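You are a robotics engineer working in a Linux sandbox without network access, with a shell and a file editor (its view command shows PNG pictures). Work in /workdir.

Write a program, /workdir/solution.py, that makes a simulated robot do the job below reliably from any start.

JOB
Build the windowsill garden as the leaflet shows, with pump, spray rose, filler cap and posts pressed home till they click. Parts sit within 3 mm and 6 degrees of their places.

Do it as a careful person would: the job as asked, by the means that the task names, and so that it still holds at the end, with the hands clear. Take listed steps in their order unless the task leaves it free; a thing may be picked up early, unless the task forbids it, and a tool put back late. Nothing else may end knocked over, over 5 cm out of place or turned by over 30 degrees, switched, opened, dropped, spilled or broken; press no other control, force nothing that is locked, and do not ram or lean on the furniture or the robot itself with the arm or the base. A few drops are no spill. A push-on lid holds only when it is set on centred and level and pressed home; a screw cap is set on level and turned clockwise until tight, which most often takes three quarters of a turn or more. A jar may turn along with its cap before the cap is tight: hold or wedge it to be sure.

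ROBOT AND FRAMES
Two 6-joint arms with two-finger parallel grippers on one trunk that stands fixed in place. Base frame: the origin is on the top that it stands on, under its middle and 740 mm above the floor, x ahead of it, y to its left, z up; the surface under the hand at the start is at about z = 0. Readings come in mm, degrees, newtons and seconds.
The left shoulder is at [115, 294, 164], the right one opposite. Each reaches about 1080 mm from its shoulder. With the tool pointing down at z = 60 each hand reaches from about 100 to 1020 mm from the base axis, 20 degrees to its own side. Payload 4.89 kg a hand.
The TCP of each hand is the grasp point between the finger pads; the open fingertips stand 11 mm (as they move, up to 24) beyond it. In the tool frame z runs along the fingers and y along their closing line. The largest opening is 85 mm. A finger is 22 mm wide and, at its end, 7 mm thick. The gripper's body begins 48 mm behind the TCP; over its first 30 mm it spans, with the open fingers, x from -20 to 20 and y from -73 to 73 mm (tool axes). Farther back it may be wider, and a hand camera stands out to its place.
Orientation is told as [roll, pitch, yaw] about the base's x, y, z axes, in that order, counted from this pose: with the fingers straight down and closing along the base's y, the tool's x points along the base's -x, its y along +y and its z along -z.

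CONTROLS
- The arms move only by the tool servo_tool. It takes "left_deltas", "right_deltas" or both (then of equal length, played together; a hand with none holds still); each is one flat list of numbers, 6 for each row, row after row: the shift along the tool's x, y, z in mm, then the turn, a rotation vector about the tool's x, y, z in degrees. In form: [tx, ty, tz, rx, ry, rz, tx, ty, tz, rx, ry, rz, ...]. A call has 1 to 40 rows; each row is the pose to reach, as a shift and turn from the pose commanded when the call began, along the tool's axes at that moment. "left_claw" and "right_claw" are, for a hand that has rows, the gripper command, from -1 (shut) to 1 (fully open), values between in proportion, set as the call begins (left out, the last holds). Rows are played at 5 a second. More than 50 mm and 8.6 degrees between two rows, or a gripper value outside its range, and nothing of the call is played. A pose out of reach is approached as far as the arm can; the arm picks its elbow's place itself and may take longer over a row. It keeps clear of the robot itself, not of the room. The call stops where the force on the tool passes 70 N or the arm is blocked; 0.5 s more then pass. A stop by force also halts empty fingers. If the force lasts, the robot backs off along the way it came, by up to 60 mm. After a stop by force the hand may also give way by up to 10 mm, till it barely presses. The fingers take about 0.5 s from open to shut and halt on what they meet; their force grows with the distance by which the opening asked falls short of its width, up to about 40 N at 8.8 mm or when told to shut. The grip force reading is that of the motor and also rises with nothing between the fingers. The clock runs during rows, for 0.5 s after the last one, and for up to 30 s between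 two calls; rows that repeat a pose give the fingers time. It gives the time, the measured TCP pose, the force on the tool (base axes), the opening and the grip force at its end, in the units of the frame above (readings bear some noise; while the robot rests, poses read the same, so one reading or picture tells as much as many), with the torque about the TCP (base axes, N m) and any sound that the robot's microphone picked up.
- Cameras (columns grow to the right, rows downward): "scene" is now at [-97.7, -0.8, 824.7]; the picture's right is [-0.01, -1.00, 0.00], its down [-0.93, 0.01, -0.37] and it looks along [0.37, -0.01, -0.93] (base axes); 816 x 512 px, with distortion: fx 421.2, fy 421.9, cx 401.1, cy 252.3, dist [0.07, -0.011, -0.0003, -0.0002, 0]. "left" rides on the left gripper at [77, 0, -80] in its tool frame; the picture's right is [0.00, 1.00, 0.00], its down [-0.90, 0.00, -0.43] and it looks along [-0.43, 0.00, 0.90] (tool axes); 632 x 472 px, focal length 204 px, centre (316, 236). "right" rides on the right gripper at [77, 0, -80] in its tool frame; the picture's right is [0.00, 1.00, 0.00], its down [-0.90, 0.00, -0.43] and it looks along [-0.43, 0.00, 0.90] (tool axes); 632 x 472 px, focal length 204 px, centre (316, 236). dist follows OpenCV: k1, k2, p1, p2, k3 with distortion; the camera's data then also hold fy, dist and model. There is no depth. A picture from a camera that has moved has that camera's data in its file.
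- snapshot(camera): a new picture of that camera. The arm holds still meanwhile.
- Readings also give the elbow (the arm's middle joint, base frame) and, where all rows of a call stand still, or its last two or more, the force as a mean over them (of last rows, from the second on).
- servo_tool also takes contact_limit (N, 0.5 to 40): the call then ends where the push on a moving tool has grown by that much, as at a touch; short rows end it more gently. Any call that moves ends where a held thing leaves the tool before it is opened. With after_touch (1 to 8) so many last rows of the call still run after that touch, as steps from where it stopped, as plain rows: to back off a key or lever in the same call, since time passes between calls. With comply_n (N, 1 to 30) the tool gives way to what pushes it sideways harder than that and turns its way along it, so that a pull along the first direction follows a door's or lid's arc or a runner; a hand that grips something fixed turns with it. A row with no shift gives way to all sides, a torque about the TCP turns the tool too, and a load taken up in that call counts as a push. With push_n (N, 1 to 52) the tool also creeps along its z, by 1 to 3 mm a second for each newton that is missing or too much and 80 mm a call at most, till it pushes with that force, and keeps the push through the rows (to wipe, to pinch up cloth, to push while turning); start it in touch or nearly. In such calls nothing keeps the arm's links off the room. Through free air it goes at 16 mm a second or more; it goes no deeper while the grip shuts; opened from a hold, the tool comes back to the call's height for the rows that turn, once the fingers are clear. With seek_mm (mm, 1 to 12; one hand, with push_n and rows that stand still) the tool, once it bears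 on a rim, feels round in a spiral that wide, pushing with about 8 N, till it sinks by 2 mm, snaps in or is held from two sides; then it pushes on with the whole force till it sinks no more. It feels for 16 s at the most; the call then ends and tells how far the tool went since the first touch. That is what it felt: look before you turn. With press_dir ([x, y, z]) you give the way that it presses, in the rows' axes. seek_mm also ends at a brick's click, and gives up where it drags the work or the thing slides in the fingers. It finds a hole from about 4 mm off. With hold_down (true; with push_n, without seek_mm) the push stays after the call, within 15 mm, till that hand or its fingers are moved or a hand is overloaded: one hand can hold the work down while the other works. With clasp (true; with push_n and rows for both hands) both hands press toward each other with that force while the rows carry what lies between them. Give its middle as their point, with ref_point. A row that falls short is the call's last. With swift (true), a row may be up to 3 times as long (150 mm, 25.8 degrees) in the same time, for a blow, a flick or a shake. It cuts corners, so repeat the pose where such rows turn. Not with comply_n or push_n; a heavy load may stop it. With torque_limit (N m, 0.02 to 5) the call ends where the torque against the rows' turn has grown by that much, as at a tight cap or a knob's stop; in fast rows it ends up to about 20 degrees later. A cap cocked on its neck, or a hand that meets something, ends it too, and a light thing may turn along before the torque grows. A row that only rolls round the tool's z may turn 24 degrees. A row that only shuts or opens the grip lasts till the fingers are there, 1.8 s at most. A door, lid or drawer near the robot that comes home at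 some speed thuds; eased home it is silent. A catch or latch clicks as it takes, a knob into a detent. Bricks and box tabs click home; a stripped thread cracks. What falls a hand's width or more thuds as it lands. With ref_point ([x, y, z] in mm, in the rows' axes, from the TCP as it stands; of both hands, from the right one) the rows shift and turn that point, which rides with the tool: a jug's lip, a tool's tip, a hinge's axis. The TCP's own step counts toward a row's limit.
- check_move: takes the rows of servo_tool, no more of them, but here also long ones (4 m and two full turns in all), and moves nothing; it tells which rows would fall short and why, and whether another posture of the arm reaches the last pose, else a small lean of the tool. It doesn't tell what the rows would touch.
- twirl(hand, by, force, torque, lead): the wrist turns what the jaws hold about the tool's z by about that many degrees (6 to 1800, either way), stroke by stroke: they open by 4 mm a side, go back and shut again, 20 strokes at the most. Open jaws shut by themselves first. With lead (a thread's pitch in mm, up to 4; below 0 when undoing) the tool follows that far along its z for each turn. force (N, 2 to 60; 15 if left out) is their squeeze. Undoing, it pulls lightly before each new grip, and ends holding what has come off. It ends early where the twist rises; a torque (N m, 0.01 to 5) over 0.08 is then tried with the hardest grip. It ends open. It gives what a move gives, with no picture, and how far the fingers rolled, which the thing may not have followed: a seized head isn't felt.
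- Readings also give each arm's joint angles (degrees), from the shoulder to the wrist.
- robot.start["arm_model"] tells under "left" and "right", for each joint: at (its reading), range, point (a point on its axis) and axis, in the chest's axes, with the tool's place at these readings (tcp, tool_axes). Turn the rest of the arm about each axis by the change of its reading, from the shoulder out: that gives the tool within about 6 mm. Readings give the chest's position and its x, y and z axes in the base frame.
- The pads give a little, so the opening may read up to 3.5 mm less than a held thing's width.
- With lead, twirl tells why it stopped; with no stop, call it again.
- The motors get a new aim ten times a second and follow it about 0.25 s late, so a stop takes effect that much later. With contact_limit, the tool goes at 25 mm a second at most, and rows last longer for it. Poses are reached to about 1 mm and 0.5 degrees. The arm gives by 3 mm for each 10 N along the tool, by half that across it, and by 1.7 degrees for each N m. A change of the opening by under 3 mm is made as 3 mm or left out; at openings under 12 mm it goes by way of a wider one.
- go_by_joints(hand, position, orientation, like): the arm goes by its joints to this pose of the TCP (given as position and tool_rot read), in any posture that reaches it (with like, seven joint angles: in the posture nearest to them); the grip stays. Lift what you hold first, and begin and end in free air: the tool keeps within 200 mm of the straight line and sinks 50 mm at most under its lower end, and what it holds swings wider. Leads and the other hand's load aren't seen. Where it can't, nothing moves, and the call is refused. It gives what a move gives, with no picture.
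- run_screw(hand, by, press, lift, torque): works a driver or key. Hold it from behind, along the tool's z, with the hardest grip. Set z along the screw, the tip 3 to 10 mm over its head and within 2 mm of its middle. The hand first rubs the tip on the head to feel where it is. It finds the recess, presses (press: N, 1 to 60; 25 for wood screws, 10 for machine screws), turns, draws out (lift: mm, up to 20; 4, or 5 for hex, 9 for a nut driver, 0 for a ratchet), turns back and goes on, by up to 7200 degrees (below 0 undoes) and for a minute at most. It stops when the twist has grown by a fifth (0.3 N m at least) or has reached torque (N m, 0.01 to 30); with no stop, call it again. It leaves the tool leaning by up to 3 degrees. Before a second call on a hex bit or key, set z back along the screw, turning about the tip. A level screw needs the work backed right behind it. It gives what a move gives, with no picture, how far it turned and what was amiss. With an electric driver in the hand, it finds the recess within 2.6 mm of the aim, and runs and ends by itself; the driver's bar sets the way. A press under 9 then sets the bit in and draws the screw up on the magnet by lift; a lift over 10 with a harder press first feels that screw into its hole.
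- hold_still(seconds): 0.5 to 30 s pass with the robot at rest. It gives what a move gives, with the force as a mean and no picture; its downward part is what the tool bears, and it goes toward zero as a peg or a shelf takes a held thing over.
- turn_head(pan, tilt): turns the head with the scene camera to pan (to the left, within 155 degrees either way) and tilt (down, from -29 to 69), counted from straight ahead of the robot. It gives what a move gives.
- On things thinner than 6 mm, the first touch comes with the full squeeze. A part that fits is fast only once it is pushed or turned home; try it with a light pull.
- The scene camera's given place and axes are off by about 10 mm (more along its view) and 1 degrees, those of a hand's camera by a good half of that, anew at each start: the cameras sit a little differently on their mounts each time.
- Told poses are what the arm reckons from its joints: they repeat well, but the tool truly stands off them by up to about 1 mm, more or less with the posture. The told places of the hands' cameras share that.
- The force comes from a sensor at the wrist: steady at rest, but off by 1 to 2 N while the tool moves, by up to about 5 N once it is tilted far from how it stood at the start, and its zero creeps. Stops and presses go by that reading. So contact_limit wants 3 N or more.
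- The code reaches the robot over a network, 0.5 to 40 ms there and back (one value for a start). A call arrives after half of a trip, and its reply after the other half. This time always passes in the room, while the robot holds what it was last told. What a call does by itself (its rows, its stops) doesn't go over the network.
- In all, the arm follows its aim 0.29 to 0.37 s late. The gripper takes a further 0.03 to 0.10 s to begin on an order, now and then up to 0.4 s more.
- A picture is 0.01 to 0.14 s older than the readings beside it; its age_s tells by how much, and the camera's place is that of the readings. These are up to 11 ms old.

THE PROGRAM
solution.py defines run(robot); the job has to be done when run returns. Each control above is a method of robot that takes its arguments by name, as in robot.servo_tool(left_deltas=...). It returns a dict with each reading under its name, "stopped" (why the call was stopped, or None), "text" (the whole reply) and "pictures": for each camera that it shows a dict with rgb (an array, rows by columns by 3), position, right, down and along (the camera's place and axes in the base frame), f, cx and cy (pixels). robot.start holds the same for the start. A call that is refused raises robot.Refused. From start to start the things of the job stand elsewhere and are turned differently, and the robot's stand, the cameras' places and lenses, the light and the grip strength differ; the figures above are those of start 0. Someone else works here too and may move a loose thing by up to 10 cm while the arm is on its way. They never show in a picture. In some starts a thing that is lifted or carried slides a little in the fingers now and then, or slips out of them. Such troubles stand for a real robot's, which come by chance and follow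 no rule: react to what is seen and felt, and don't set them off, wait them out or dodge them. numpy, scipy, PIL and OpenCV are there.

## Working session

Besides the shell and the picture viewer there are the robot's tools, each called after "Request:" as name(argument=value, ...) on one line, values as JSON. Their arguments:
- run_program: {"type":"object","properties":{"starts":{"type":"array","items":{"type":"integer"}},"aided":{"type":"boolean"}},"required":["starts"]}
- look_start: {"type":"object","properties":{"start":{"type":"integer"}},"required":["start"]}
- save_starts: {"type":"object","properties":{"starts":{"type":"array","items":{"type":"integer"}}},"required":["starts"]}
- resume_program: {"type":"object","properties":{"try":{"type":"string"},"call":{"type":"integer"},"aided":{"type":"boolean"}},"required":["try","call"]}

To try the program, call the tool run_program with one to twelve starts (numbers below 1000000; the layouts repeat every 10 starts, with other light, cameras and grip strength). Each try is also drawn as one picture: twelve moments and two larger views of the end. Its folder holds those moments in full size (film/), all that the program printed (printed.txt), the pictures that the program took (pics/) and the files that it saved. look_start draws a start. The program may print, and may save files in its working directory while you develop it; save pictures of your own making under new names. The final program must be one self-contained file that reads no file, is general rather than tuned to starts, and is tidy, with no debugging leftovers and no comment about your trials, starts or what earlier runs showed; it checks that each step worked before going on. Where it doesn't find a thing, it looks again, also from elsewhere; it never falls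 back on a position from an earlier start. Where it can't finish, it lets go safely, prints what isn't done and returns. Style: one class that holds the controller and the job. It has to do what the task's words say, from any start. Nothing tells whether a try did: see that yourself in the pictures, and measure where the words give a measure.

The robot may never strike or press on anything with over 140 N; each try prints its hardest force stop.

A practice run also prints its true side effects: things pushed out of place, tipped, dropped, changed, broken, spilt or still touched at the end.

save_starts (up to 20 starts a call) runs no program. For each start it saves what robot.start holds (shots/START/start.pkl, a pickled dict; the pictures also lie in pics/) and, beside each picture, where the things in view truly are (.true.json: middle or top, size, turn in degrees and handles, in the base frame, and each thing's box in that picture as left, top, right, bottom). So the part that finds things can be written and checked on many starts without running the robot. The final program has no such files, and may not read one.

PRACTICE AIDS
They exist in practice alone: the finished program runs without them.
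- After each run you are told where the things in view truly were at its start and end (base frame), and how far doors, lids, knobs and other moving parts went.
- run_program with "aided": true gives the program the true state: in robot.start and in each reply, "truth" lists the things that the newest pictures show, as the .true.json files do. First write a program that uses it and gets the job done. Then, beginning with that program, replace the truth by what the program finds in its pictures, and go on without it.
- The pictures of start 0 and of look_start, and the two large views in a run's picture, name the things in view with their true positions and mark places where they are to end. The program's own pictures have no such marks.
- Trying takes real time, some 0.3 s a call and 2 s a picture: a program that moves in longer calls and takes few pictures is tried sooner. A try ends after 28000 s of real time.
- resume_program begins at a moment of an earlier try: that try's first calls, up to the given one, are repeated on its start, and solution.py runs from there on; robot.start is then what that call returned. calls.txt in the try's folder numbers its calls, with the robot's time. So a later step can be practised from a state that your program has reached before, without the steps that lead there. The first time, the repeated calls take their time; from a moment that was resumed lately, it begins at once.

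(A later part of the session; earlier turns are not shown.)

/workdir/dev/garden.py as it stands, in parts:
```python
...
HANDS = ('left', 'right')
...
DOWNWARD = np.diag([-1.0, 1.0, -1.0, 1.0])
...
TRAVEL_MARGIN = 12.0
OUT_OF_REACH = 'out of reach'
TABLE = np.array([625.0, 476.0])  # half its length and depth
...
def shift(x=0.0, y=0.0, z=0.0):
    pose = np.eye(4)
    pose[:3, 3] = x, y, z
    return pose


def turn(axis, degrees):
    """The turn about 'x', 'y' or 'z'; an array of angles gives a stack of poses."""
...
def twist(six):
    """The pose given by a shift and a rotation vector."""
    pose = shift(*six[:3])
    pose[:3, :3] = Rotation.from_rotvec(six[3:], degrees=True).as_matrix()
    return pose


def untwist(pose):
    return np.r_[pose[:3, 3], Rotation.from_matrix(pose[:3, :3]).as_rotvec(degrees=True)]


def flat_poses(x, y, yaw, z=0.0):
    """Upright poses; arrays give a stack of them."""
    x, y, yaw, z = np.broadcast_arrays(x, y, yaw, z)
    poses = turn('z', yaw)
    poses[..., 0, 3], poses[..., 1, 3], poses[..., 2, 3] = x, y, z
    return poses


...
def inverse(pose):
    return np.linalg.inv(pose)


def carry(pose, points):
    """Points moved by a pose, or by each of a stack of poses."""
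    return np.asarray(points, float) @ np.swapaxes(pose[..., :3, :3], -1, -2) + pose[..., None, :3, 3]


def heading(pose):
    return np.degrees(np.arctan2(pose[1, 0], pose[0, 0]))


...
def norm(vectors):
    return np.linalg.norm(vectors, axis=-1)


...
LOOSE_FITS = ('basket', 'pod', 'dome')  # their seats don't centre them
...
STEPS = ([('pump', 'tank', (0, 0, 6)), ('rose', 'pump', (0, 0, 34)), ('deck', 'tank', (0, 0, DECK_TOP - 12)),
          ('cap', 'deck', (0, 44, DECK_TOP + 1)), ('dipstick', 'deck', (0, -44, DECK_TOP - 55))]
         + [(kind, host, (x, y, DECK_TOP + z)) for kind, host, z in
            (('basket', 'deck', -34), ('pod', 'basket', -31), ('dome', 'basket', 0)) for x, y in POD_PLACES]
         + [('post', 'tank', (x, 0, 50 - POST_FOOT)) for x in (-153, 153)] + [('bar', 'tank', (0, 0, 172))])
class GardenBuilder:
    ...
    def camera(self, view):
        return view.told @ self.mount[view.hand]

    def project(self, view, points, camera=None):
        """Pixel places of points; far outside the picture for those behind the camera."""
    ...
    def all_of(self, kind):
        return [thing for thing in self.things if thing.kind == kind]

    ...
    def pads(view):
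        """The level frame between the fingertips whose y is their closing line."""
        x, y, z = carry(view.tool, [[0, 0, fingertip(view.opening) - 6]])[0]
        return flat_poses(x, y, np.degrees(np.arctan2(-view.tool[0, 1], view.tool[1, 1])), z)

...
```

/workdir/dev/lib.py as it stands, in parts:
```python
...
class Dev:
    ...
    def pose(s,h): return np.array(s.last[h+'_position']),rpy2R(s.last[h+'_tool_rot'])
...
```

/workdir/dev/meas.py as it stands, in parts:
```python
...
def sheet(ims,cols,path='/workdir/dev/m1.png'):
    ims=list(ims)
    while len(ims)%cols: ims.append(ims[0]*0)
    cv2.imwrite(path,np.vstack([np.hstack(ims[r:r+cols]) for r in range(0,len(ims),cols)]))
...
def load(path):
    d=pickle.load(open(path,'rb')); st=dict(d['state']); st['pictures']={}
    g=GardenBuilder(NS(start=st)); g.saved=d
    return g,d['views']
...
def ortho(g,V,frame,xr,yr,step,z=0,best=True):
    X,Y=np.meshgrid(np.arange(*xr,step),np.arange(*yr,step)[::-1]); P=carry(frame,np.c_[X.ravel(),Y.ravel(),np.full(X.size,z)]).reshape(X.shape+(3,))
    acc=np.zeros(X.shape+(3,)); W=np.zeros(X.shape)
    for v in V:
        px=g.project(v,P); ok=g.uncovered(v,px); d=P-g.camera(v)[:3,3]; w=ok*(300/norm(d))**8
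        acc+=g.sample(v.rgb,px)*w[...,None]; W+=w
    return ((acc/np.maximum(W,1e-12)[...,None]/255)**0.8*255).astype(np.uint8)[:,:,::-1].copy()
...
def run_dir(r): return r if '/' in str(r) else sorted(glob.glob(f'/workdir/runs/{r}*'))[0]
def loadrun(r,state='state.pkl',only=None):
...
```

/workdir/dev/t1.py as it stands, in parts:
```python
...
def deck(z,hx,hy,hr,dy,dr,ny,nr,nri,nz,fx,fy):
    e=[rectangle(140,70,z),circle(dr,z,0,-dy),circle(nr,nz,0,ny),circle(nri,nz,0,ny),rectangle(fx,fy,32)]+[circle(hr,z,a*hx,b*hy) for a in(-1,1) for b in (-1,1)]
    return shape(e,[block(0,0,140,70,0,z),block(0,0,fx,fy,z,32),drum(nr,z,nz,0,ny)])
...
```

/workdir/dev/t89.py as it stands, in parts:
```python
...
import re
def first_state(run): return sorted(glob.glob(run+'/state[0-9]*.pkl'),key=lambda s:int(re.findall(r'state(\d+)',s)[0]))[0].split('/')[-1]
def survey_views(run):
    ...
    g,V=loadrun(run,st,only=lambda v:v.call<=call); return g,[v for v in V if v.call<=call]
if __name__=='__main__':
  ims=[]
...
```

```bash
cd /workdir/dev && export OMP_NUM_THREADS=1 && cat > t92.py <<'EOF'
from meas import *
best=[]
for run in sorted(glob.glob('../runs/02[3-9]_*')+glob.glob('../runs/03[01]_*')):
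    try: g,V=loadrun(run,only=lambda v:False)
    except Exception: continue
    F=g.all_of('leaflet')[0].pose@turn('x',60.5)
    for half in (0,1,2,3):
        P=carry(F,[(x-200+200*(half%2),y+150*(half<2),0) for x in(10,100,190) for y in (10,75,140)])
        for v in V:
            px=g.project(v,P)
            if (px>5).all() and (px<[627,270]).all() and (inverse(F)@g.camera(v))[2,3]>50:
                a=min(norm(px[0]-px[2]),norm(px[6]-px[8]))/130; b=min(norm(px[0]-px[6]),norm(px[2]-px[8]))/180; best.append((min(a,b)*cv2.contourArea(np.float32(px[[0,2,8,6]]))**.5,half,run,v.index))
ims=[]
for half in range(4):
    s,_,run,k=max(b for b in best if b[1]==half); g,V=loadrun(run,only=lambda v:v.index==k); F=g.all_of('leaflet')[0].pose@turn('x',60.5); print(s,run,k)
    x0=-212+212*(half%2); y0=153*(half<2); ims.append(ortho(g,[V[k]],F,(x0,x0+212),(y0,y0+153),0.32)[:478,:662])
sheet(ims,2)
EOF
python3 t92.py; ls ../runs | head -30 | tr '\n' ' '
```

```text
50.34956771018733 ../runs/029_start110 2
73.01814094624322 ../runs/027_start92 3
111.90439036404368 ../runs/030_start129 129
136.55743203616723 ../runs/023_start51 19
002_start1 004_start0 005_start0 006_start3 007_start3 008_start0 008_start1 008_start2 008_start3 008_start4 008_start5 008_start6 008_start7 008_start8 008_start9 009_start0 009_start1 009_start6 010_start0 010_start3 011_start3 012_start3 013_start0 013_start13 013_start5 014_start21 014_start22 014_start24 014_start26 015_start21 
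```

View /workdir/dev/m1.png

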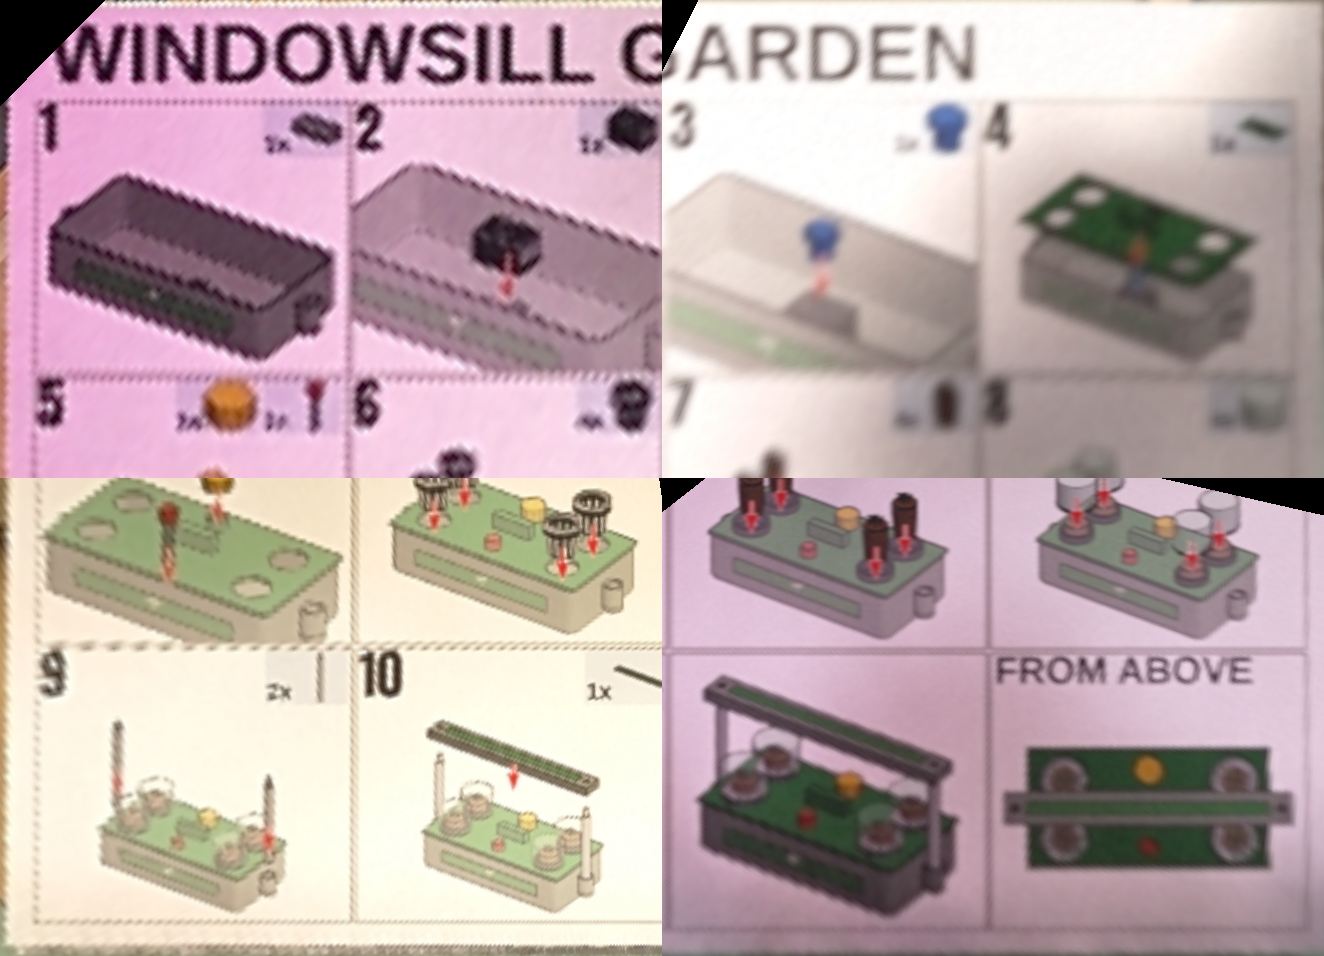

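```bash
cd /workdir/dev && export OMP_NUM_THREADS=1 && cat > t93.py <<'EOF'
from meas import *
import collections
tank,est,ends=pickle.load(open('/tmp/t87.pkl','rb'))
TRUE=[-139.5,174,-142,179,-132,-141,-142,-176,-174,-173.5]
runs=collections.defaultdict(list)
for name,(k,last) in ends.items():
    d=collections.defaultdict(list)
    for i,c in last.items(): d[STEPS[i][0]].append(c)
    runs[k].append((name,d))
for l in open('ends.txt'):
    a,P,dip,bar,cap=[np.array(x.split(),float) for x in l.split('|')]; P=P.reshape(-1,2)
    runs[int(a[0])%10].append((f'099_start{int(a[0])}',dict(deck=[a[1:3]],basket=P[::3],pod=P[1::3],dome=P[2::3],bar=[bar[:2]])))
E=collections.defaultdict(list)
for k in range(10):
    e=np.array(est[k]); yaw=TRUE[k]+np.median((e[:,2]-TRUE[k]+90)%180-90); c0=np.median(e[:,:2],0)
    bars=np.array([d['bar'][0] for _,d in runs[k] if len(d.get('bar',[])) and norm(d['bar'][0]-c0)<4]); decks=np.array([d['deck'][0] for _,d in runs[k] if len(d.get('deck',[])) and norm(d['deck'][0]-c0)<4])
    print(k,'est',c0.round(1),round(yaw,2),'bars',bars.mean(0).round(1),len(bars),'decks',decks.mean(0).round(1),decks.std(0).round(1),len(decks))
    c=(c0+bars.mean(0)+decks.mean(0))/3; F=inverse(flat_poses(*c,yaw))
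    for name,d in runs[k]:
        if name.strip('/')[:3]<'026': continue
        for kind in('basket','pod','dome','deck','bar'):
            for p in d.get(kind,[]):
                q=carry(F,[[*p,0]])[0,:2]; q=q-np.sign(q)*[98,33]*(kind not in('deck','bar'))
                if norm(q)<8: E[kind].append((*q,))
                if 8>norm(q)>2.4: print('  ',name,kind,q.round(1))
for kind,e in E.items():
    e=np.array(e); print(kind,len(e),'mean',e.mean(0).round(2),'sd',e.std(0).round(2),'pct',np.percentile(norm(e),[50,90,99,100]).round(1))
EOF
python3 t93.py
```

```text
0 est [321.7  91.2] -139.43 bars [321.3  90.7] 3 decks [322.   91.6] [0.  0.5] 5
1 est [ 516.2 -182.5] 173.73 bars [ 515.7 -182.7] 3 decks [ 515.6 -182.8] [0.8 0.7] 5
   099_start141 pod [ 1.1 -2.6]
   099_start141 dome [2.5 1.1]
   099_start141 dome [2.8 0.7]
2 est [303.3  57.4] -141.54 bars [302.8  57.4] 5 decks [302.6  58. ] [0.8 0.6] 5
   /027_start92 pod [-0.3 -3. ]
   /027_start92 dome [-1.1 -2.4]
3 est [ 539.5 -140.2] 178.93 bars [ 539. -140.] 1 decks [ 539.8 -140. ] [0.4 0.7] 4
   029_start113 dome [-0.2  2.8]
4 est [306.9  90.3] -131.83 bars [306.3  89.7] 3 decks [306.5  89.7] [0.5 0.7] 6
   /027_start94 basket [ 2.2 -1.1]
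   /027_start94 pod [ 2.2 -1.1]
   099_start144 pod [-0.1  2.9]
5 est [386.   61.2] -141.21 bars [385.2  61.2] 4 decks [386.   61.5] [0.6 0.5] 6
6 est [251.4  92.3] -141.74 bars [250.2  92.5] 4 decks [251.2  92.4] [0.7 0.5] 5
   028_start106 dome [-2.   1.8]
7 est [553.4 -96.1] -176.46 bars [553.7 -96. ] 3 decks [553.5 -95.8] [0.5 0.4] 6
8 est [ 319.3 -100. ] -174.3 bars [319.  -99.5] 2 decks [319.  -99.8] [0.  0.8] 4
9 est [552.6 -77.6] -173.47 bars [552.5 -77.5] 4 decks [552.8 -78. ] [0.4 0. ] 4
   028_start109 pod [-2.6 -0.8]
basket 128 mean [-0.11 -0.05] sd [0.79 0.89] pct [1.1 1.8 2.2 2.5]
pod 128 mean [-0.3  -0.02] sd [0.95 0.96] pct [1.2 2.2 2.9 3. ]
dome 128 mean [-0.31 -0.2 ] sd [0.96 1.08] pct [1.3 2.2 2.8 2.9]
deck 32 mean [-0.08 -0.06] sd [0.58 0.65] pct [0.8 1.2 1.5 1.7]
bar 27 mean [ 0.28 -0.03] sd [0.53 0.39] pct [0.6 1.  1.3 1.3]
```

```bash
cd /workdir/dev && export OMP_NUM_THREADS=1 && awk '/STEP 13 /,/STEP 14 /' ../runs/030_start129/log.txt | cut -c1-190; awk '/STEP 2 /,/STEP 3 /' ../runs/030_start129/log.txt | cut -c1-190
```

```text
[683 t1141] STEP 13 dome basket (-98, -33, 73.0)
[685 t1145]       play l 3 69.0 {} err [-0.03 -0.69 -0.22] F [0.41 0.22 0.51] gap 69.4 0.0  
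[687 t1146]         fit dome (v140) moved [0.37 0.51 0.  ] [0. 0. 0.] sup 0.72
[687 t1146]       confirm <dome [377.4 102.1   0. ]> (v140) -> True
[687 t1146]         fit dome (v140) moved [0.42 0.31 0.  ] [0. 0. 0.] sup 0.76
[687 t1146]       confirm <dome [296.1   3.    0. ]> (v140) -> True
[689 t1152]       play l 19 None {'contact_limit': 4} err [ 0.14 -0.2   0.68] F [-0.07 -0.12  0.8 ] gap 69.4 0.0  
[691 t1153]         fit dome (v140 v141) moved [-0.53  0.28  0.  ] [0. 0. 0.] sup 0.75
[691 t1153]         fit dome (v141) moved [-0.12  0.    0.  ] [0. 0. 0.] sup 0.78
[691 t1153]       confirm <dome [295.5   3.3   0. ]> (v140 v141) -> True
[693 t1155]       play l 3 51.5 {} err [ 0.07  0.83 -0.32] F [-0.03 -0.12  0.02] gap 54.7 17.9  
[695 t1156]         fit dome (v142) moved [ 0.23 -0.01  0.  ] [0. 0. 0.] sup 0.72
[695 t1156]       note_grip <dome [296.1   3.5   0. ]> [left c2.5 seat w55 held[  0.8  -0.  -41.8  -0.   -0.    0. ] end[646. -33.  72.]] v142 -> None
[697 t1160]     take <dome [296.1   3.5   0. ]> [left c2.5 seat w55 held[  0.8  -0.  -41.8  -0.   -0.    0. ] end[646. -33.  72.]] -> True
[698 t1164]     carry_to <dome [296.1   3.5   0. ]> [left c2.5 seat w55 held[  0.8  -0.  -41.8  -0.   -0.    0. ] end[646. -33.  72.]] -> True
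[700 t1165]       check_grip v143 [0.56 0.56]
[700 t1165]         fit deck (v143) moved [-0.13 -0.22  0.06] [ 0.   0.  -0.1] sup 0.81
[700 t1165]       register v143 True -> True
[700 t1165]         fit (v143) moved [ 0.12 -0.06  0.  ] [0. 0. 0.] sup 0.76
[700 t1165]       find_seat v143 <basket [645.7 -33.4  38.8]> [-98. -33.  73.   0.   0. 135.] -> [645.84 -33.45  72.8    0.     0.   -38.33]
[701 t1166]       play l 5 None {'contact_limit': 5} err [ 0.19 -0.69 -0.  ] F [-0.13  0.26  0.07] gap 54.7 18.0  
[703 t1168]       check_grip v144 [0.52 0.52]
[703 t1168]         fit deck (v144) moved [ 0.7  -0.08 -0.05] [ 0.    0.   -0.04] sup 0.76
[703 t1168]       register v144 False -> True
[703 t1168]         fit (v144) moved [-0.07 -0.4   0.  ] [0. 0. 0.] sup 0.68
[703 t1168]       find_seat v144 <basket [645.7 -33.4  38.8]> [-98. -33.  73.   0.   0. 135.] -> [645.65 -33.78  72.8    0.     0.   -38.33]
[704 t1169]       play l 5 None {'contact_limit': 5} err [-0.32  0.68  0.2 ] F [ 0.45 -0.13 -0.15] gap 54.7 17.7  
[706 t1170]       check_grip v145 [0.56 0.56]
[706 t1170]         fit deck (v145) moved [-0.27  0.45  0.41] [ 0.    0.   -0.05] sup 0.78
[706 t1170]       register v145 False -> True
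[708 t1175]         play l 17 None {'contact_limit': 4} err [ 0.18 -0.62  4.3 ] F [-0.39 -0.08  0.74] gap 54.7 17.9 : the force on the tool changed by as much as  
[709 t1176]         play l 3 None {} err [-0.06 -0.11  2.32] F [-0.89  0.22  4.34] gap 54.7 18.7  
[709 t1176]       lower left [ 645.12  -33.18  114.6   -59.09 -170.02   -0.  ] 12 -> 0.20
[711 t1179]       play l 3 63.0 {} err [-0.06 -0.01  0.5 ] F [-0.25  0.06  0.47] gap 63.4 0.1  
[715 t1183]           fit deck (v146) moved [ 0.11  0.3  -0.06] [0.   0.   0.03] sup 0.85
[715 t1183]         register v146 -> True
[715 t1183]         fit dome (v146) moved [-0.17 -0.64  0.32] [0. 0. 0.] sup 0.8
[715 t1183]       verify <dome [645.7 -34.   73. ]> [left c2.5 seat w55 held[  0.8  -0.  -41.8  -0.   -0.    0. ] end[646. -34.  73.]] 0.20 -> True
[715 t1183]     insert <dome [645.7 -34.   73. ]> [left c2.5 seat w55 held[  0.8  -0.  -41.8  -0.   -0.    0. ] end[646. -34.  73.]] <basket [645.8 -33.   38.7]> [-98. -33.  73.   0.   0. 13
[715 t1183]   install dome basket (-98 -33 73.00) -> True
[715 t1183] TRUTH growing dome [-97.82 -31.3   95.06] [73.0, 116.0] tilt 0 yaw -10.7
[715 t1183] STEP 14 dome basket (-98, 33, 73.0)
[222 t470] STEP 2 deck tank (0, 0, 61.0)
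[224 t474]       play l 3 26.0 {} err [-0.55  0.01  0.19] F [-0.22  0.08 -0.81] gap 25.9 0.0  
[226 t475]         fit tank (v47) moved [-0.14 -0.13 -0.17] [ 0.    0.   -0.04] sup 0.84
[226 t475]       register v47 -> True
[226 t475]     preview <deck [ 413.9 -326.8    0. ]> [left c2.8 seat w12 held[   0.     0.   -39.5   -0.    -0.  -180. ] end[552. -77.  61.]] -> True
[228 t478]       play l 3 26.0 {} err [ 1.31 -0.57  0.  ] F [0.14 0.03 0.6 ] gap 25.9 0.1  
[230 t479]         fit deck (v48) moved [0.21 0.06 0.  ] [0.   0.   0.01] sup 0.89
[230 t479]       confirm <deck [ 414.1 -326.8    0. ]> (v48) -> True
[232 t485]       play l 19 None {'contact_limit': 4} err [-0.2  -0.13  0.1 ] F [ 0.01  0.09 -0.05] gap 25.9 0.2  
[234 t486]         fit deck (v48 v49) moved [ 0.1  -0.07  0.  ] [0.   0.   0.04] sup 0.84
[234 t486]         fit deck (v49) moved [ 0.07 -0.04  0.  ] [0.   0.   0.07] sup 0.77
[234 t486]       confirm <deck [ 414.2 -326.8    0. ]> (v48 v49) -> True
[236 t488]       play l 3 2 {} err [-0.4  -0.06  0.1 ] F [ 0.12 -0.18  0.4 ] gap 12.8 46.2  
[238 t489]         fit deck (v50) moved [-0.13 -0.2   0.  ] [-0.  0.  0.] sup 0.58
[238 t489]       note_grip <deck [ 414.2 -327.     0. ]> [left c2.8 seat w12 held[  -0.1   -0.2  -39.6    0.     0.  -180. ] end[552. -77.  61.]] v50 -> None
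[240 t493]     take <deck [ 414.2 -327.     0. ]> [left c2.8 seat w12 held[  -0.1   -0.2  -39.6    0.     0.  -180. ] end[552. -77.  61.]] -> True
[241 t497]       play l 16 None {} err [ 0.91  0.73 -1.13] F [-0.37 -0.17 -2.3 ] gap 12.8 47.1  
[241 t497]     carry_to <deck [ 414.2 -327.     0. ]> [left c2.8 seat w12 held[  -0.1   -0.2  -39.6    0.     0.  -180. ] end[552. -77.  61.]] -> True
[243 t498]       check_grip v51 [0.86 0.86]
[244 t500]       play l 6 None {'contact_limit': 5} err [-0.59 -0.17 -0.53] F [ 0.32  0.24 -0.23] gap 12.8 46.5  
[246 t501]       check_grip v52 [0.76 0.76]
[247 t503]       play l 5 None {'contact_limit': 5} err [-0.29 -0.37 -0.13] F [0.18 0.11 0.31] gap 12.8 46.7  
[249 t504]       check_grip v53 [0.83 0.83]
[252 t509]       catches left [ 552.29  -77.23  103.43   10.22 -179.71    0.  ] -> False
[254 t512]         play l 8 None {'contact_limit': 4} err [0.11 0.03 4.27] F [-0.35 -0.05 -0.25] gap 12.8 46.9  the force on the tool changed by as much as w 
[255 t513]         play l 3 None {} err [ 0.05 -0.11  2.03] F [-1.85  0.55  5.45] gap 12.8 46.7  
[255 t513]       lower left [ 552.29  -77.23  100.43   10.22 -179.71    0.  ] 7 -> 0.17
[257 t516]       play l 3 20.0 {} err [ 0.25 -0.11 -0.6 ] F [-0.49  0.06  1.5 ] gap 20.5 0.1  
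[261 t520]           fit deck (v54) moved [ 0.76 -0.1   0.03] [0.   0.   0.05] sup 0.89
[261 t520]         register v54 -> True
[261 t520]         fit deck (v54) moved [-0.    0.    0.01] [0. 0. 0.] sup 0.89
[261 t520]       verify <deck [552.9 -77.5  61. ]> [left c2.8 seat w12 held[  -0.1   -0.2  -39.6    0.     0.  -180. ] end[552. -77.  61.]] 0.17 -> True
[261 t520]     insert <deck [552.9 -77.5  61. ]> [left c2.8 seat w12 held[  -0.1   -0.2  -39.6    0.     0.  -180. ] end[552. -77.  61.]] <tank [552.9 -77.5   0. ]> [ 0.  0. 61.  0.  0.  0.]
[261 t520]   install deck tank (0 0 61.00) -> True
[261 t520] TRUTH planting deck [-0.02  0.46 76.97] [61.0, 93.0] tilt 0 yaw 0.43
[261 t520] STEP 3 cap deck (0, 44, 74.0)
```

```bash
cd /workdir/dev && export OMP_NUM_THREADS=1 && grep -A14 "^# 701 " ../runs/030_start129/replies.txt | cut -c1-220
```

```text
# 701 servo_tool {'contact_limit': 5, 'left_deltas': (5, [0.3261, 0.4377, 17.899, 0.1001, -0.0999, -0.1695])} 
 time: 1166.5
left_position: [645.4, -33.7, 151.6]
left_tool_rot: [0.1, 0.1, -38.0]
left_ft_force: [0.3, 0.3, 0.1]
left_ft_torque: [-0.03, 0.05, 0.02]
left_finger_gap: 54.7
left_gripper_force: 18.0
left_joint angles: [27.4, 36.5, 0.0, 70.0, 106.5, 90.1, -10.6]
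left_elbow: [281.2, 296.9, 506.2]
right_position: [336.7, -401.3, 531.4]
right_tool_rot: [0.0, 0.0, 0.4]
right_ft_force: [-0.2, 0.5, -0.7]
right_ft_torque: [-0.11, -0.02, -0.03]
right_finger_gap: 40.6
```

```bash
cd /workdir/dev && export OMP_NUM_THREADS=1 && cat > rp.py <<'EOF'
from meas import *
import re,ast
def replies(run):
    out=[]
    for b in open(run_dir(run)+'/replies.txt').read().split('# ')[1:]:
        head,*L=b.split('\n'); n,name,args=head.split(' ',2); d=dict(n=int(n),name=name,args=ast.literal_eval(args.strip()),text=b)
        for l in L:
            m=re.match(r' ?([\w ]+): (\[[-\d., ]*\]|[-\d.]+)$',l)
            if m: d[m.group(1)]=np.array(ast.literal_eval(m.group(2)))
        for h in HANDS:
            p=shift(*d[h+'_position']); p[:3,:3]=Rotation.from_euler('xyz',d[h+'_tool_rot'],degrees=True).as_matrix(); d[h]=p@DOWNWARD
        d['hand']=next((h for h in HANDS if h+'_deltas' in d['args']),None); d['stopped']='stopped' in b
        out.append(d)
    return out
if __name__=='__main__':
    R=replies(sys.argv[1]); a,b=map(int,sys.argv[2:4]); h=sys.argv[4]; chain=None
    for p,r in zip(R,R[1:]):
        if a<=r['n']<=b:
            if chain is None: chain=p[h]
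            row=r['args'][h+'_deltas'][1] if r['hand']==h else np.zeros(6); chain=chain@twist(row)
            print(r['n'],r['name'][:4],'S' if r['stopped'] else ' ','cmd',(p[h][:3,:3]@row[:3]).round(1),'moved-cmd',(r[h]-p[h]@twist(row))[:3,3].round(1),'vs chain',(r[h]-chain)[:3,3].round(1),'F',r[h+'_ft_force'])
EOF
python3 rp.py 030_start129 683 742 left
```

```text
684 serv   cmd [-163.8  124.4  -53. ] moved-cmd [-0.1 -0.6 -0.2] vs chain [-0.1 -0.6 -0.2] F [ 0.4 -0.1  0. ]
685 serv   cmd [0. 0. 0.] moved-cmd [ 0.1 -0.1  0. ] vs chain [-0.  -0.7 -0.2] F [ 0.2 -0.3  0. ]
686 hold   cmd [0. 0. 0.] moved-cmd [0. 0. 0.] vs chain [-0.  -0.7 -0.2] F [ 0.2 -0.2 -0.1]
688 serv   cmd [ 0.5  1.  -9.8] moved-cmd [-0.1  0.1  0.7] vs chain [-0.1 -0.6  0.4] F [-0.1  0.   0.2]
689 serv   cmd [  0.5  -0.1 -85. ] moved-cmd [-0.3 -0.2 -0. ] vs chain [-0.1 -0.9  0.4] F [ 0.3 -0.3  0.8]
690 hold   cmd [0. 0. 0.] moved-cmd [ 0.  -0.1  0.1] vs chain [-0.1 -1.   0.5] F [ 0.2 -0.2  0.6]
692 serv   cmd [-0.7  0.6 -0.8] moved-cmd [-0.   0.9 -0.3] vs chain [-0.2 -0.1  0.2] F [ 0.3 -0.8  0.6]
693 serv   cmd [0. 0. 0.] moved-cmd [ 0.1 -0.1  0. ] vs chain [-0.1 -0.2  0.2] F [ 0.3 -0.3  0.5]
694 hold   cmd [0. 0. 0.] moved-cmd [0. 0. 0.] vs chain [-0.1 -0.2  0.2] F [ 0.1 -0.5  0.4]
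696 serv   cmd [ 0. -0. 12.] moved-cmd [ 0.1  0.  -0.3] vs chain [ 0.  -0.1 -0.1] F [ 0.   0.2 -0.6]
697 serv   cmd [-0.1 -0.8 83.3] moved-cmd [ 0.1 -0.2  0.2] vs chain [-0.  -0.2  0.1] F [ 0.3 -0.5 -0.4]
698 serv   cmd [349.8 -36.6  31. ] moved-cmd [-0.3 -0.1  1.4] vs chain [-0.2  0.3  1.1] F [ 0.3 -0.2  0.3]
699 hold   cmd [0. 0. 0.] moved-cmd [0.  0.  0.1] vs chain [-0.2  0.3  1.2] F [ 0.6  0.1 -0.2]
701 serv   cmd [  0.    0.6 -17.9] moved-cmd [ 0.2 -0.7 -0. ] vs chain [ 0.  -0.3  1.2] F [0.3 0.3 0.1]
702 hold   cmd [0. 0. 0.] moved-cmd [0. 0. 0.] vs chain [ 0.  -0.3  1.2] F [0.4 0.  0. ]
704 serv   cmd [ -0.3   0.5 -18. ] moved-cmd [-0.3  0.7  0.2] vs chain [-0.3  0.4  1.4] F [ 0.8  0.  -0.1]
705 hold   cmd [0. 0. 0.] moved-cmd [0. 0. 0.] vs chain [-0.3  0.4  1.4] F [ 0.4 -0.2  0.2]
707 serv   cmd [ 0.3 -0.7  0. ] moved-cmd [ 0.2 -0.2 -0.5] vs chain [-0.1  0.2  0.9] F [ 0.3  0.2 -0.4]
708 serv S cmd [ -0.   -0.2 -23.2] moved-cmd [ 0.  -0.2  4.8] vs chain [-0.1 -0.1  5.7] F [ 0.2 -0.2  0.8]
709 serv   cmd [-0.  -0.  -2.2] moved-cmd [ 0.  -0.1  2.1] vs chain [-0.1 -0.2  7.8] F [-0.3  0.1  4.4]
710 serv   cmd [ 0.  -0.   1.8] moved-cmd [-0.   0.1 -1.7] vs chain [-0.1 -0.1  6. ] F [0.6 0.2 0.6]
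711 serv   cmd [0. 0. 0.] moved-cmd [ 0.   0.  -0.1] vs chain [-0.1 -0.1  5.9] F [0.4 0.  0.6]
712 serv   cmd [ 0. -0. 20.] moved-cmd [-0.1  0.1 -0.6] vs chain [-0.2  0.   5.3] F [ 0.3  0.1 -0.3]
713 serv   cmd [ 0.1 -0.1 60. ] moved-cmd [-0.6  0.3 -0.2] vs chain [-0.7  0.3  5.1] F [ 0.7 -0.4 -0.2]
714 hold   cmd [0. 0. 0.] moved-cmd [ 0.   0.  -0.1] vs chain [-0.7  0.3  5. ] F [ 0.6 -0.4 -0.2]
716 serv   cmd [-267.3  135.6  -56.8] moved-cmd [ 1.3  1.  -0.1] vs chain [-0.5 -0.7  5.4] F [ 0.9 -0.2  0.1]
717 serv   cmd [0. 0. 0.] moved-cmd [0. 0. 0.] vs chain [-0.5 -0.7  5.4] F [ 0.8 -0.5 -0.2]
718 hold   cmd [0. 0. 0.] moved-cmd [0. 0. 0.] vs chain [-0.5 -0.7  5.4] F [ 0.8 -0.2 -0.1]
720 serv   cmd [-1.  -1.3 -9.9] moved-cmd [-0.2  0.3 -0. ] vs chain [-0.6 -0.4  5.4] F [0.7 0.1 0.3]
721 serv   cmd [ -0.2   0.3 -85. ] moved-cmd [ 0.4 -0.3 -0.6] vs chain [ 0.  -0.3  4.8] F [ 0.2 -0.3 -0.1]
722 hold   cmd [0. 0. 0.] moved-cmd [0. 0. 0.] vs chain [ 0.  -0.3  4.8] F [ 0.1 -0.3 -0.1]
724 serv   cmd [-0.3 -0.2  0.6] moved-cmd [ 0.3  0.2 -0.6] vs chain [ 0.3 -0.1  4.2] F [ 0.1 -0.2  0.3]
725 serv   cmd [0. 0. 0.] moved-cmd [ 0.2 -0.2  1. ] vs chain [ 0.5 -0.3  5.2] F [ 0.  -0.2  2.4]
726 hold   cmd [0. 0. 0.] moved-cmd [0. 0. 0.] vs chain [ 0.5 -0.3  5.2] F [-0.3 -0.2  2.3]
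728 serv   cmd [ 0.  0. 12.] moved-cmd [-0.7  0.2 -0.9] vs chain [-0.2 -0.1  4.3] F [ 0.4  0.  -0.5]
729 serv   cmd [-0.5  0.  82.6] moved-cmd [ 0.3 -0.3  0.6] vs chain [ 0.1 -0.4  4.9] F [ 0.4 -0.6 -0.8]
730 serv   cmd [ 276.4 -201.8   53.3] moved-cmd [-0.6  0.8  0.5] vs chain [-0.5  0.4  5.3] F [ 0.3  0.4 -0.1]
731 hold   cmd [0. 0. 0.] moved-cmd [ 0.   0.1 -0.2] vs chain [-0.5  0.5  5.1] F [ 0.   0.2 -0.3]
733 serv   cmd [  1.5  -0.4 -37.8] moved-cmd [ 0.4 -0.5  0.2] vs chain [0.2 0.1 5.3] F [0.  0.1 0. ]
734 hold   cmd [0. 0. 0.] moved-cmd [0.1 0.  0.1] vs chain [0.3 0.1 5.4] F [ 0.3 -0.3  0. ]
736 serv   cmd [ -0.5   0.5 -18.3] moved-cmd [-0.3 -0.2 -0.1] vs chain [ 0.  -0.1  5.3] F [ 0.4 -0.2 -0.1]
737 hold   cmd [0. 0. 0.] moved-cmd [0.1 0.  0.1] vs chain [ 0.1 -0.1  5.4] F [ 0.2 -0.1  0.1]
739 serv   cmd [ 0.2  0.2 -0. ] moved-cmd [-0.3 -0.1  0. ] vs chain [-0.2 -0.2  5.4] F [ 0.4  0.1 -0.3]
740 serv S cmd [  0.1  -0.1 -23. ] moved-cmd [0.1 0.9 4. ] vs chain [0.  0.7 9.3] F [0.3 0.  0.5]
741 serv   cmd [-0.   0.  -2.2] moved-cmd [ 0.1 -0.1  2.1] vs chain [ 0.1  0.6 11.4] F [0.2 0.6 4.2]
742 serv   cmd [0.  0.  1.8] moved-cmd [-0.1 -0.  -1.7] vs chain [0.  0.6 9.8] F [ 0.4 -0.1  0.7]
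```

```bash
cd /workdir/dev && export OMP_NUM_THREADS=1 && cat > t94.py <<'EOF'
from rp import *
runs=['030_start120','030_start121','030_start124','030_start126','030_start129','029_start113','029_start118']
RR=[replies(r) for r in runs]
for gain in (1,0.7,0.5,0.3,0.15,0):
    E=[];S=[]
    for R in RR:
        for h in HANDS:
            aim=R[0][h]; fresh=False
            for p,r in zip(R,R[1:]):
                if r['hand']==h:
                    row=np.array(r['args'][h+'_deltas'][1]); aim=aim@twist(row); e=untwist(inverse(aim)@r[h]); fresh=True
                    if r['stopped'] or 'out of reach' in r['text']:
                        if 'contact_limit' in r['args'] and r[h][2,2]<-0.999 and norm(r[h+'_ft_force'][:2])<2: S.append(e)
                        aim=r[h]
                    elif 3<norm(row[:3])<100 and norm(r[h+'_ft_force'])<4 and 'contact_limit' in r['args']: E.append(e)
                elif r['name']=='hold_still' and fresh:
                    e=untwist(inverse(aim)@r[h]); aim=aim@twist(e*gain); fresh=False
    E=np.array(E);S=np.array(S); print(gain,len(E),'rms',np.sqrt((E**2).mean(0)).round(2),'max',np.abs(E).max(0).round(1),'| at touch',np.sqrt((S**2).mean(0)).round(2)[[0,1,5]])
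EOF
python3 t94.py
```

```text
1 449 rms [0.38 0.35 0.36 0.18 0.18 0.19] max [1.1 1.1 1.2 0.5 0.9 0.5] | at touch [0.39 0.32 0.18]
0.7 449 rms [0.36 0.34 0.36 0.17 0.17 0.17] max [1.2 1.2 1.3 0.4 0.8 0.5] | at touch [0.35 0.28 0.17]
0.5 449 rms [0.39 0.37 0.4  0.17 0.17 0.17] max [1.3 1.4 1.5 0.5 0.8 0.5] | at touch [0.34 0.27 0.16]
0.3 449 rms [0.47 0.44 0.47 0.17 0.17 0.17] max [2.2 2.2 1.7 0.5 0.9 0.5] | at touch [0.34 0.29 0.15]
0.15 449 rms [0.63 0.57 0.58 0.18 0.18 0.18] max [3.3 3.1 2.3 0.6 0.9 0.6] | at touch [0.39 0.38 0.15]
0 449 rms [1.01 0.89 0.89 0.22 0.23 0.22] max [4.9 4.3 4.4 1.1 1.  0.6] | at touch [0.84 0.83 0.2 ]
```

```bash
cd /workdir/dev && export OMP_NUM_THREADS=1 && cat > t95.py <<'EOF'
from meas import *
import re,collections
TRUE=[(321.6,91.1,-139.43),(515.8,-182.7,173.73),(302.9,57.5,-141.54),(539.6,-140.1,178.93),(306.5,89.8,-131.83),(385.8,61.3,-141.21),(251,92.4,-141.74),(553.6,-96,-176.46),(319.1,-99.8,-174.3),(552.6,-77.7,-173.47)]
D=[];L=[]
for run in sorted(glob.glob('../runs/02[3-9]_*')+glob.glob('../runs/03[01]_*')):
    n=int(run.split('start')[-1])
    try: g,V=loadrun(run,only=lambda v:False)
    except Exception: continue
    S={int(re.findall(r'state(\d+)',s)[0]):pickle.load(open(s,'rb')) for s in glob.glob(run+'/state[0-9]*.pkl')}
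    log=open(run+'/log.txt').read()
    for k in sorted(S):
        if k+1 not in S: continue
        kind,_,P=STEPS[k]; d=S[k+1]; v=[v for v in V if v.call<=d['call']][-1]; T=[t['pose'] for t in d['things'] if t['kind']=='tank'][0]
        near=[w for w in V if abs(w.index-v.index)<1]; deck=[t for w in near for t in w.truth or [] if 'deck' in t['name']]
        if not deck or v.tag!='verify': continue
        c=np.array(deck[0]['centre'][:2]); A=g.pads(v)[:2,:2]
        if kind=='deck':
            m=re.findall(r'fit deck \(v%d\) moved \[([^]]*)\] \[([^]]*)\]'%v.index,log)[0]; mv=np.array(m[0].split(),float)[:2]; e=c-TRUE[n%10][:2]
            if norm(e)<4: D.append((*mv@A,*e@A,float(m[1].split()[2]),(heading(T)-TRUE[n%10][2]+90)%180-90))
        if kind in LOOSE_FITS:
            th=[t for t in d['things'] if t['kind']==kind and t['seat'] is not None and norm(t['seat'][:2,3]-P[:2])<5]
            seat=carry(T,[P])[0,:2]; tr=[t for t in v.truth if t['name'].split()[-1]==kind and norm(t['centre'][:2]-seat)<10]
            if th and tr: L.append((LOOSE_FITS.index(kind),*(th[0]['pose'][:2,3]-seat)@A,*(tr[0]['centre'][:2]-c-(seat-T[:2,3]))@A,*(tr[0]['centre'][:2]-seat)@A,int(run[8:11])))
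D=np.array(D);L=np.array(L); np.set_printoptions(precision=2,suppress=True)
print('deck',len(D),'measured mean/sd',D[:,:2].mean(0),D[:,:2].std(0),'true',D[:,2:4].mean(0),D[:,2:4].std(0),'diff sd',(D[:,:2]-D[:,2:4]).std(0),'slope',[round(np.polyfit(D[:,i],D[:,i+2],1)[0],2) for i in(0,1)],'yaw',D[:,4:].std(0),np.abs(D[:,4]).max())
for i,kind in enumerate(LOOSE_FITS):
    s=L[(L[:,0]==i)&(L[:,-1]>=26)]; print(kind,len(s),'measured',s[:,1:3].mean(0),s[:,1:3].std(0),'true vs deck',s[:,3:5].mean(0),s[:,3:5].std(0),'diff sd',(s[:,1:3]-s[:,3:5]).std(0),'slope',[round(np.polyfit(s[:,j+1],s[:,j+3],1)[0],2) for j in(0,1)],'pct',np.percentile(norm(s[:,1:3]),[50,80,90,95,100]))
EOF
python3 t95.py
```

```text
deck 42 measured mean/sd [0.11 0.02] [0.48 0.43] true [ 0.25 -0.04] [0.51 0.63] diff sd [0.4  0.44] slope [np.float64(0.72), np.float64(1.04)] yaw [0.16 0.16] 0.4
basket 100 measured [0.24 0.04] [0.5  0.41] true vs deck [-0.03  0.02] [0.63 0.6 ] diff sd [0.49 0.46] slope [np.float64(0.82), np.float64(0.93)] pct [0.58 0.88 1.03 1.22 1.51]
pod 100 measured [0.46 0.  ] [0.66 0.57] true vs deck [0.23 0.07] [0.81 0.71] diff sd [0.48 0.44] slope [np.float64(0.98), np.float64(0.97)] pct [0.79 1.35 1.53 1.6  1.93]
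dome 100 measured [0.22 0.11] [0.7  0.51] true vs deck [0.2  0.04] [0.86 0.67] diff sd [0.8  0.59] slope [np.float64(0.61), np.float64(0.71)] pct [0.7  1.15 1.43 1.65 1.97]
```

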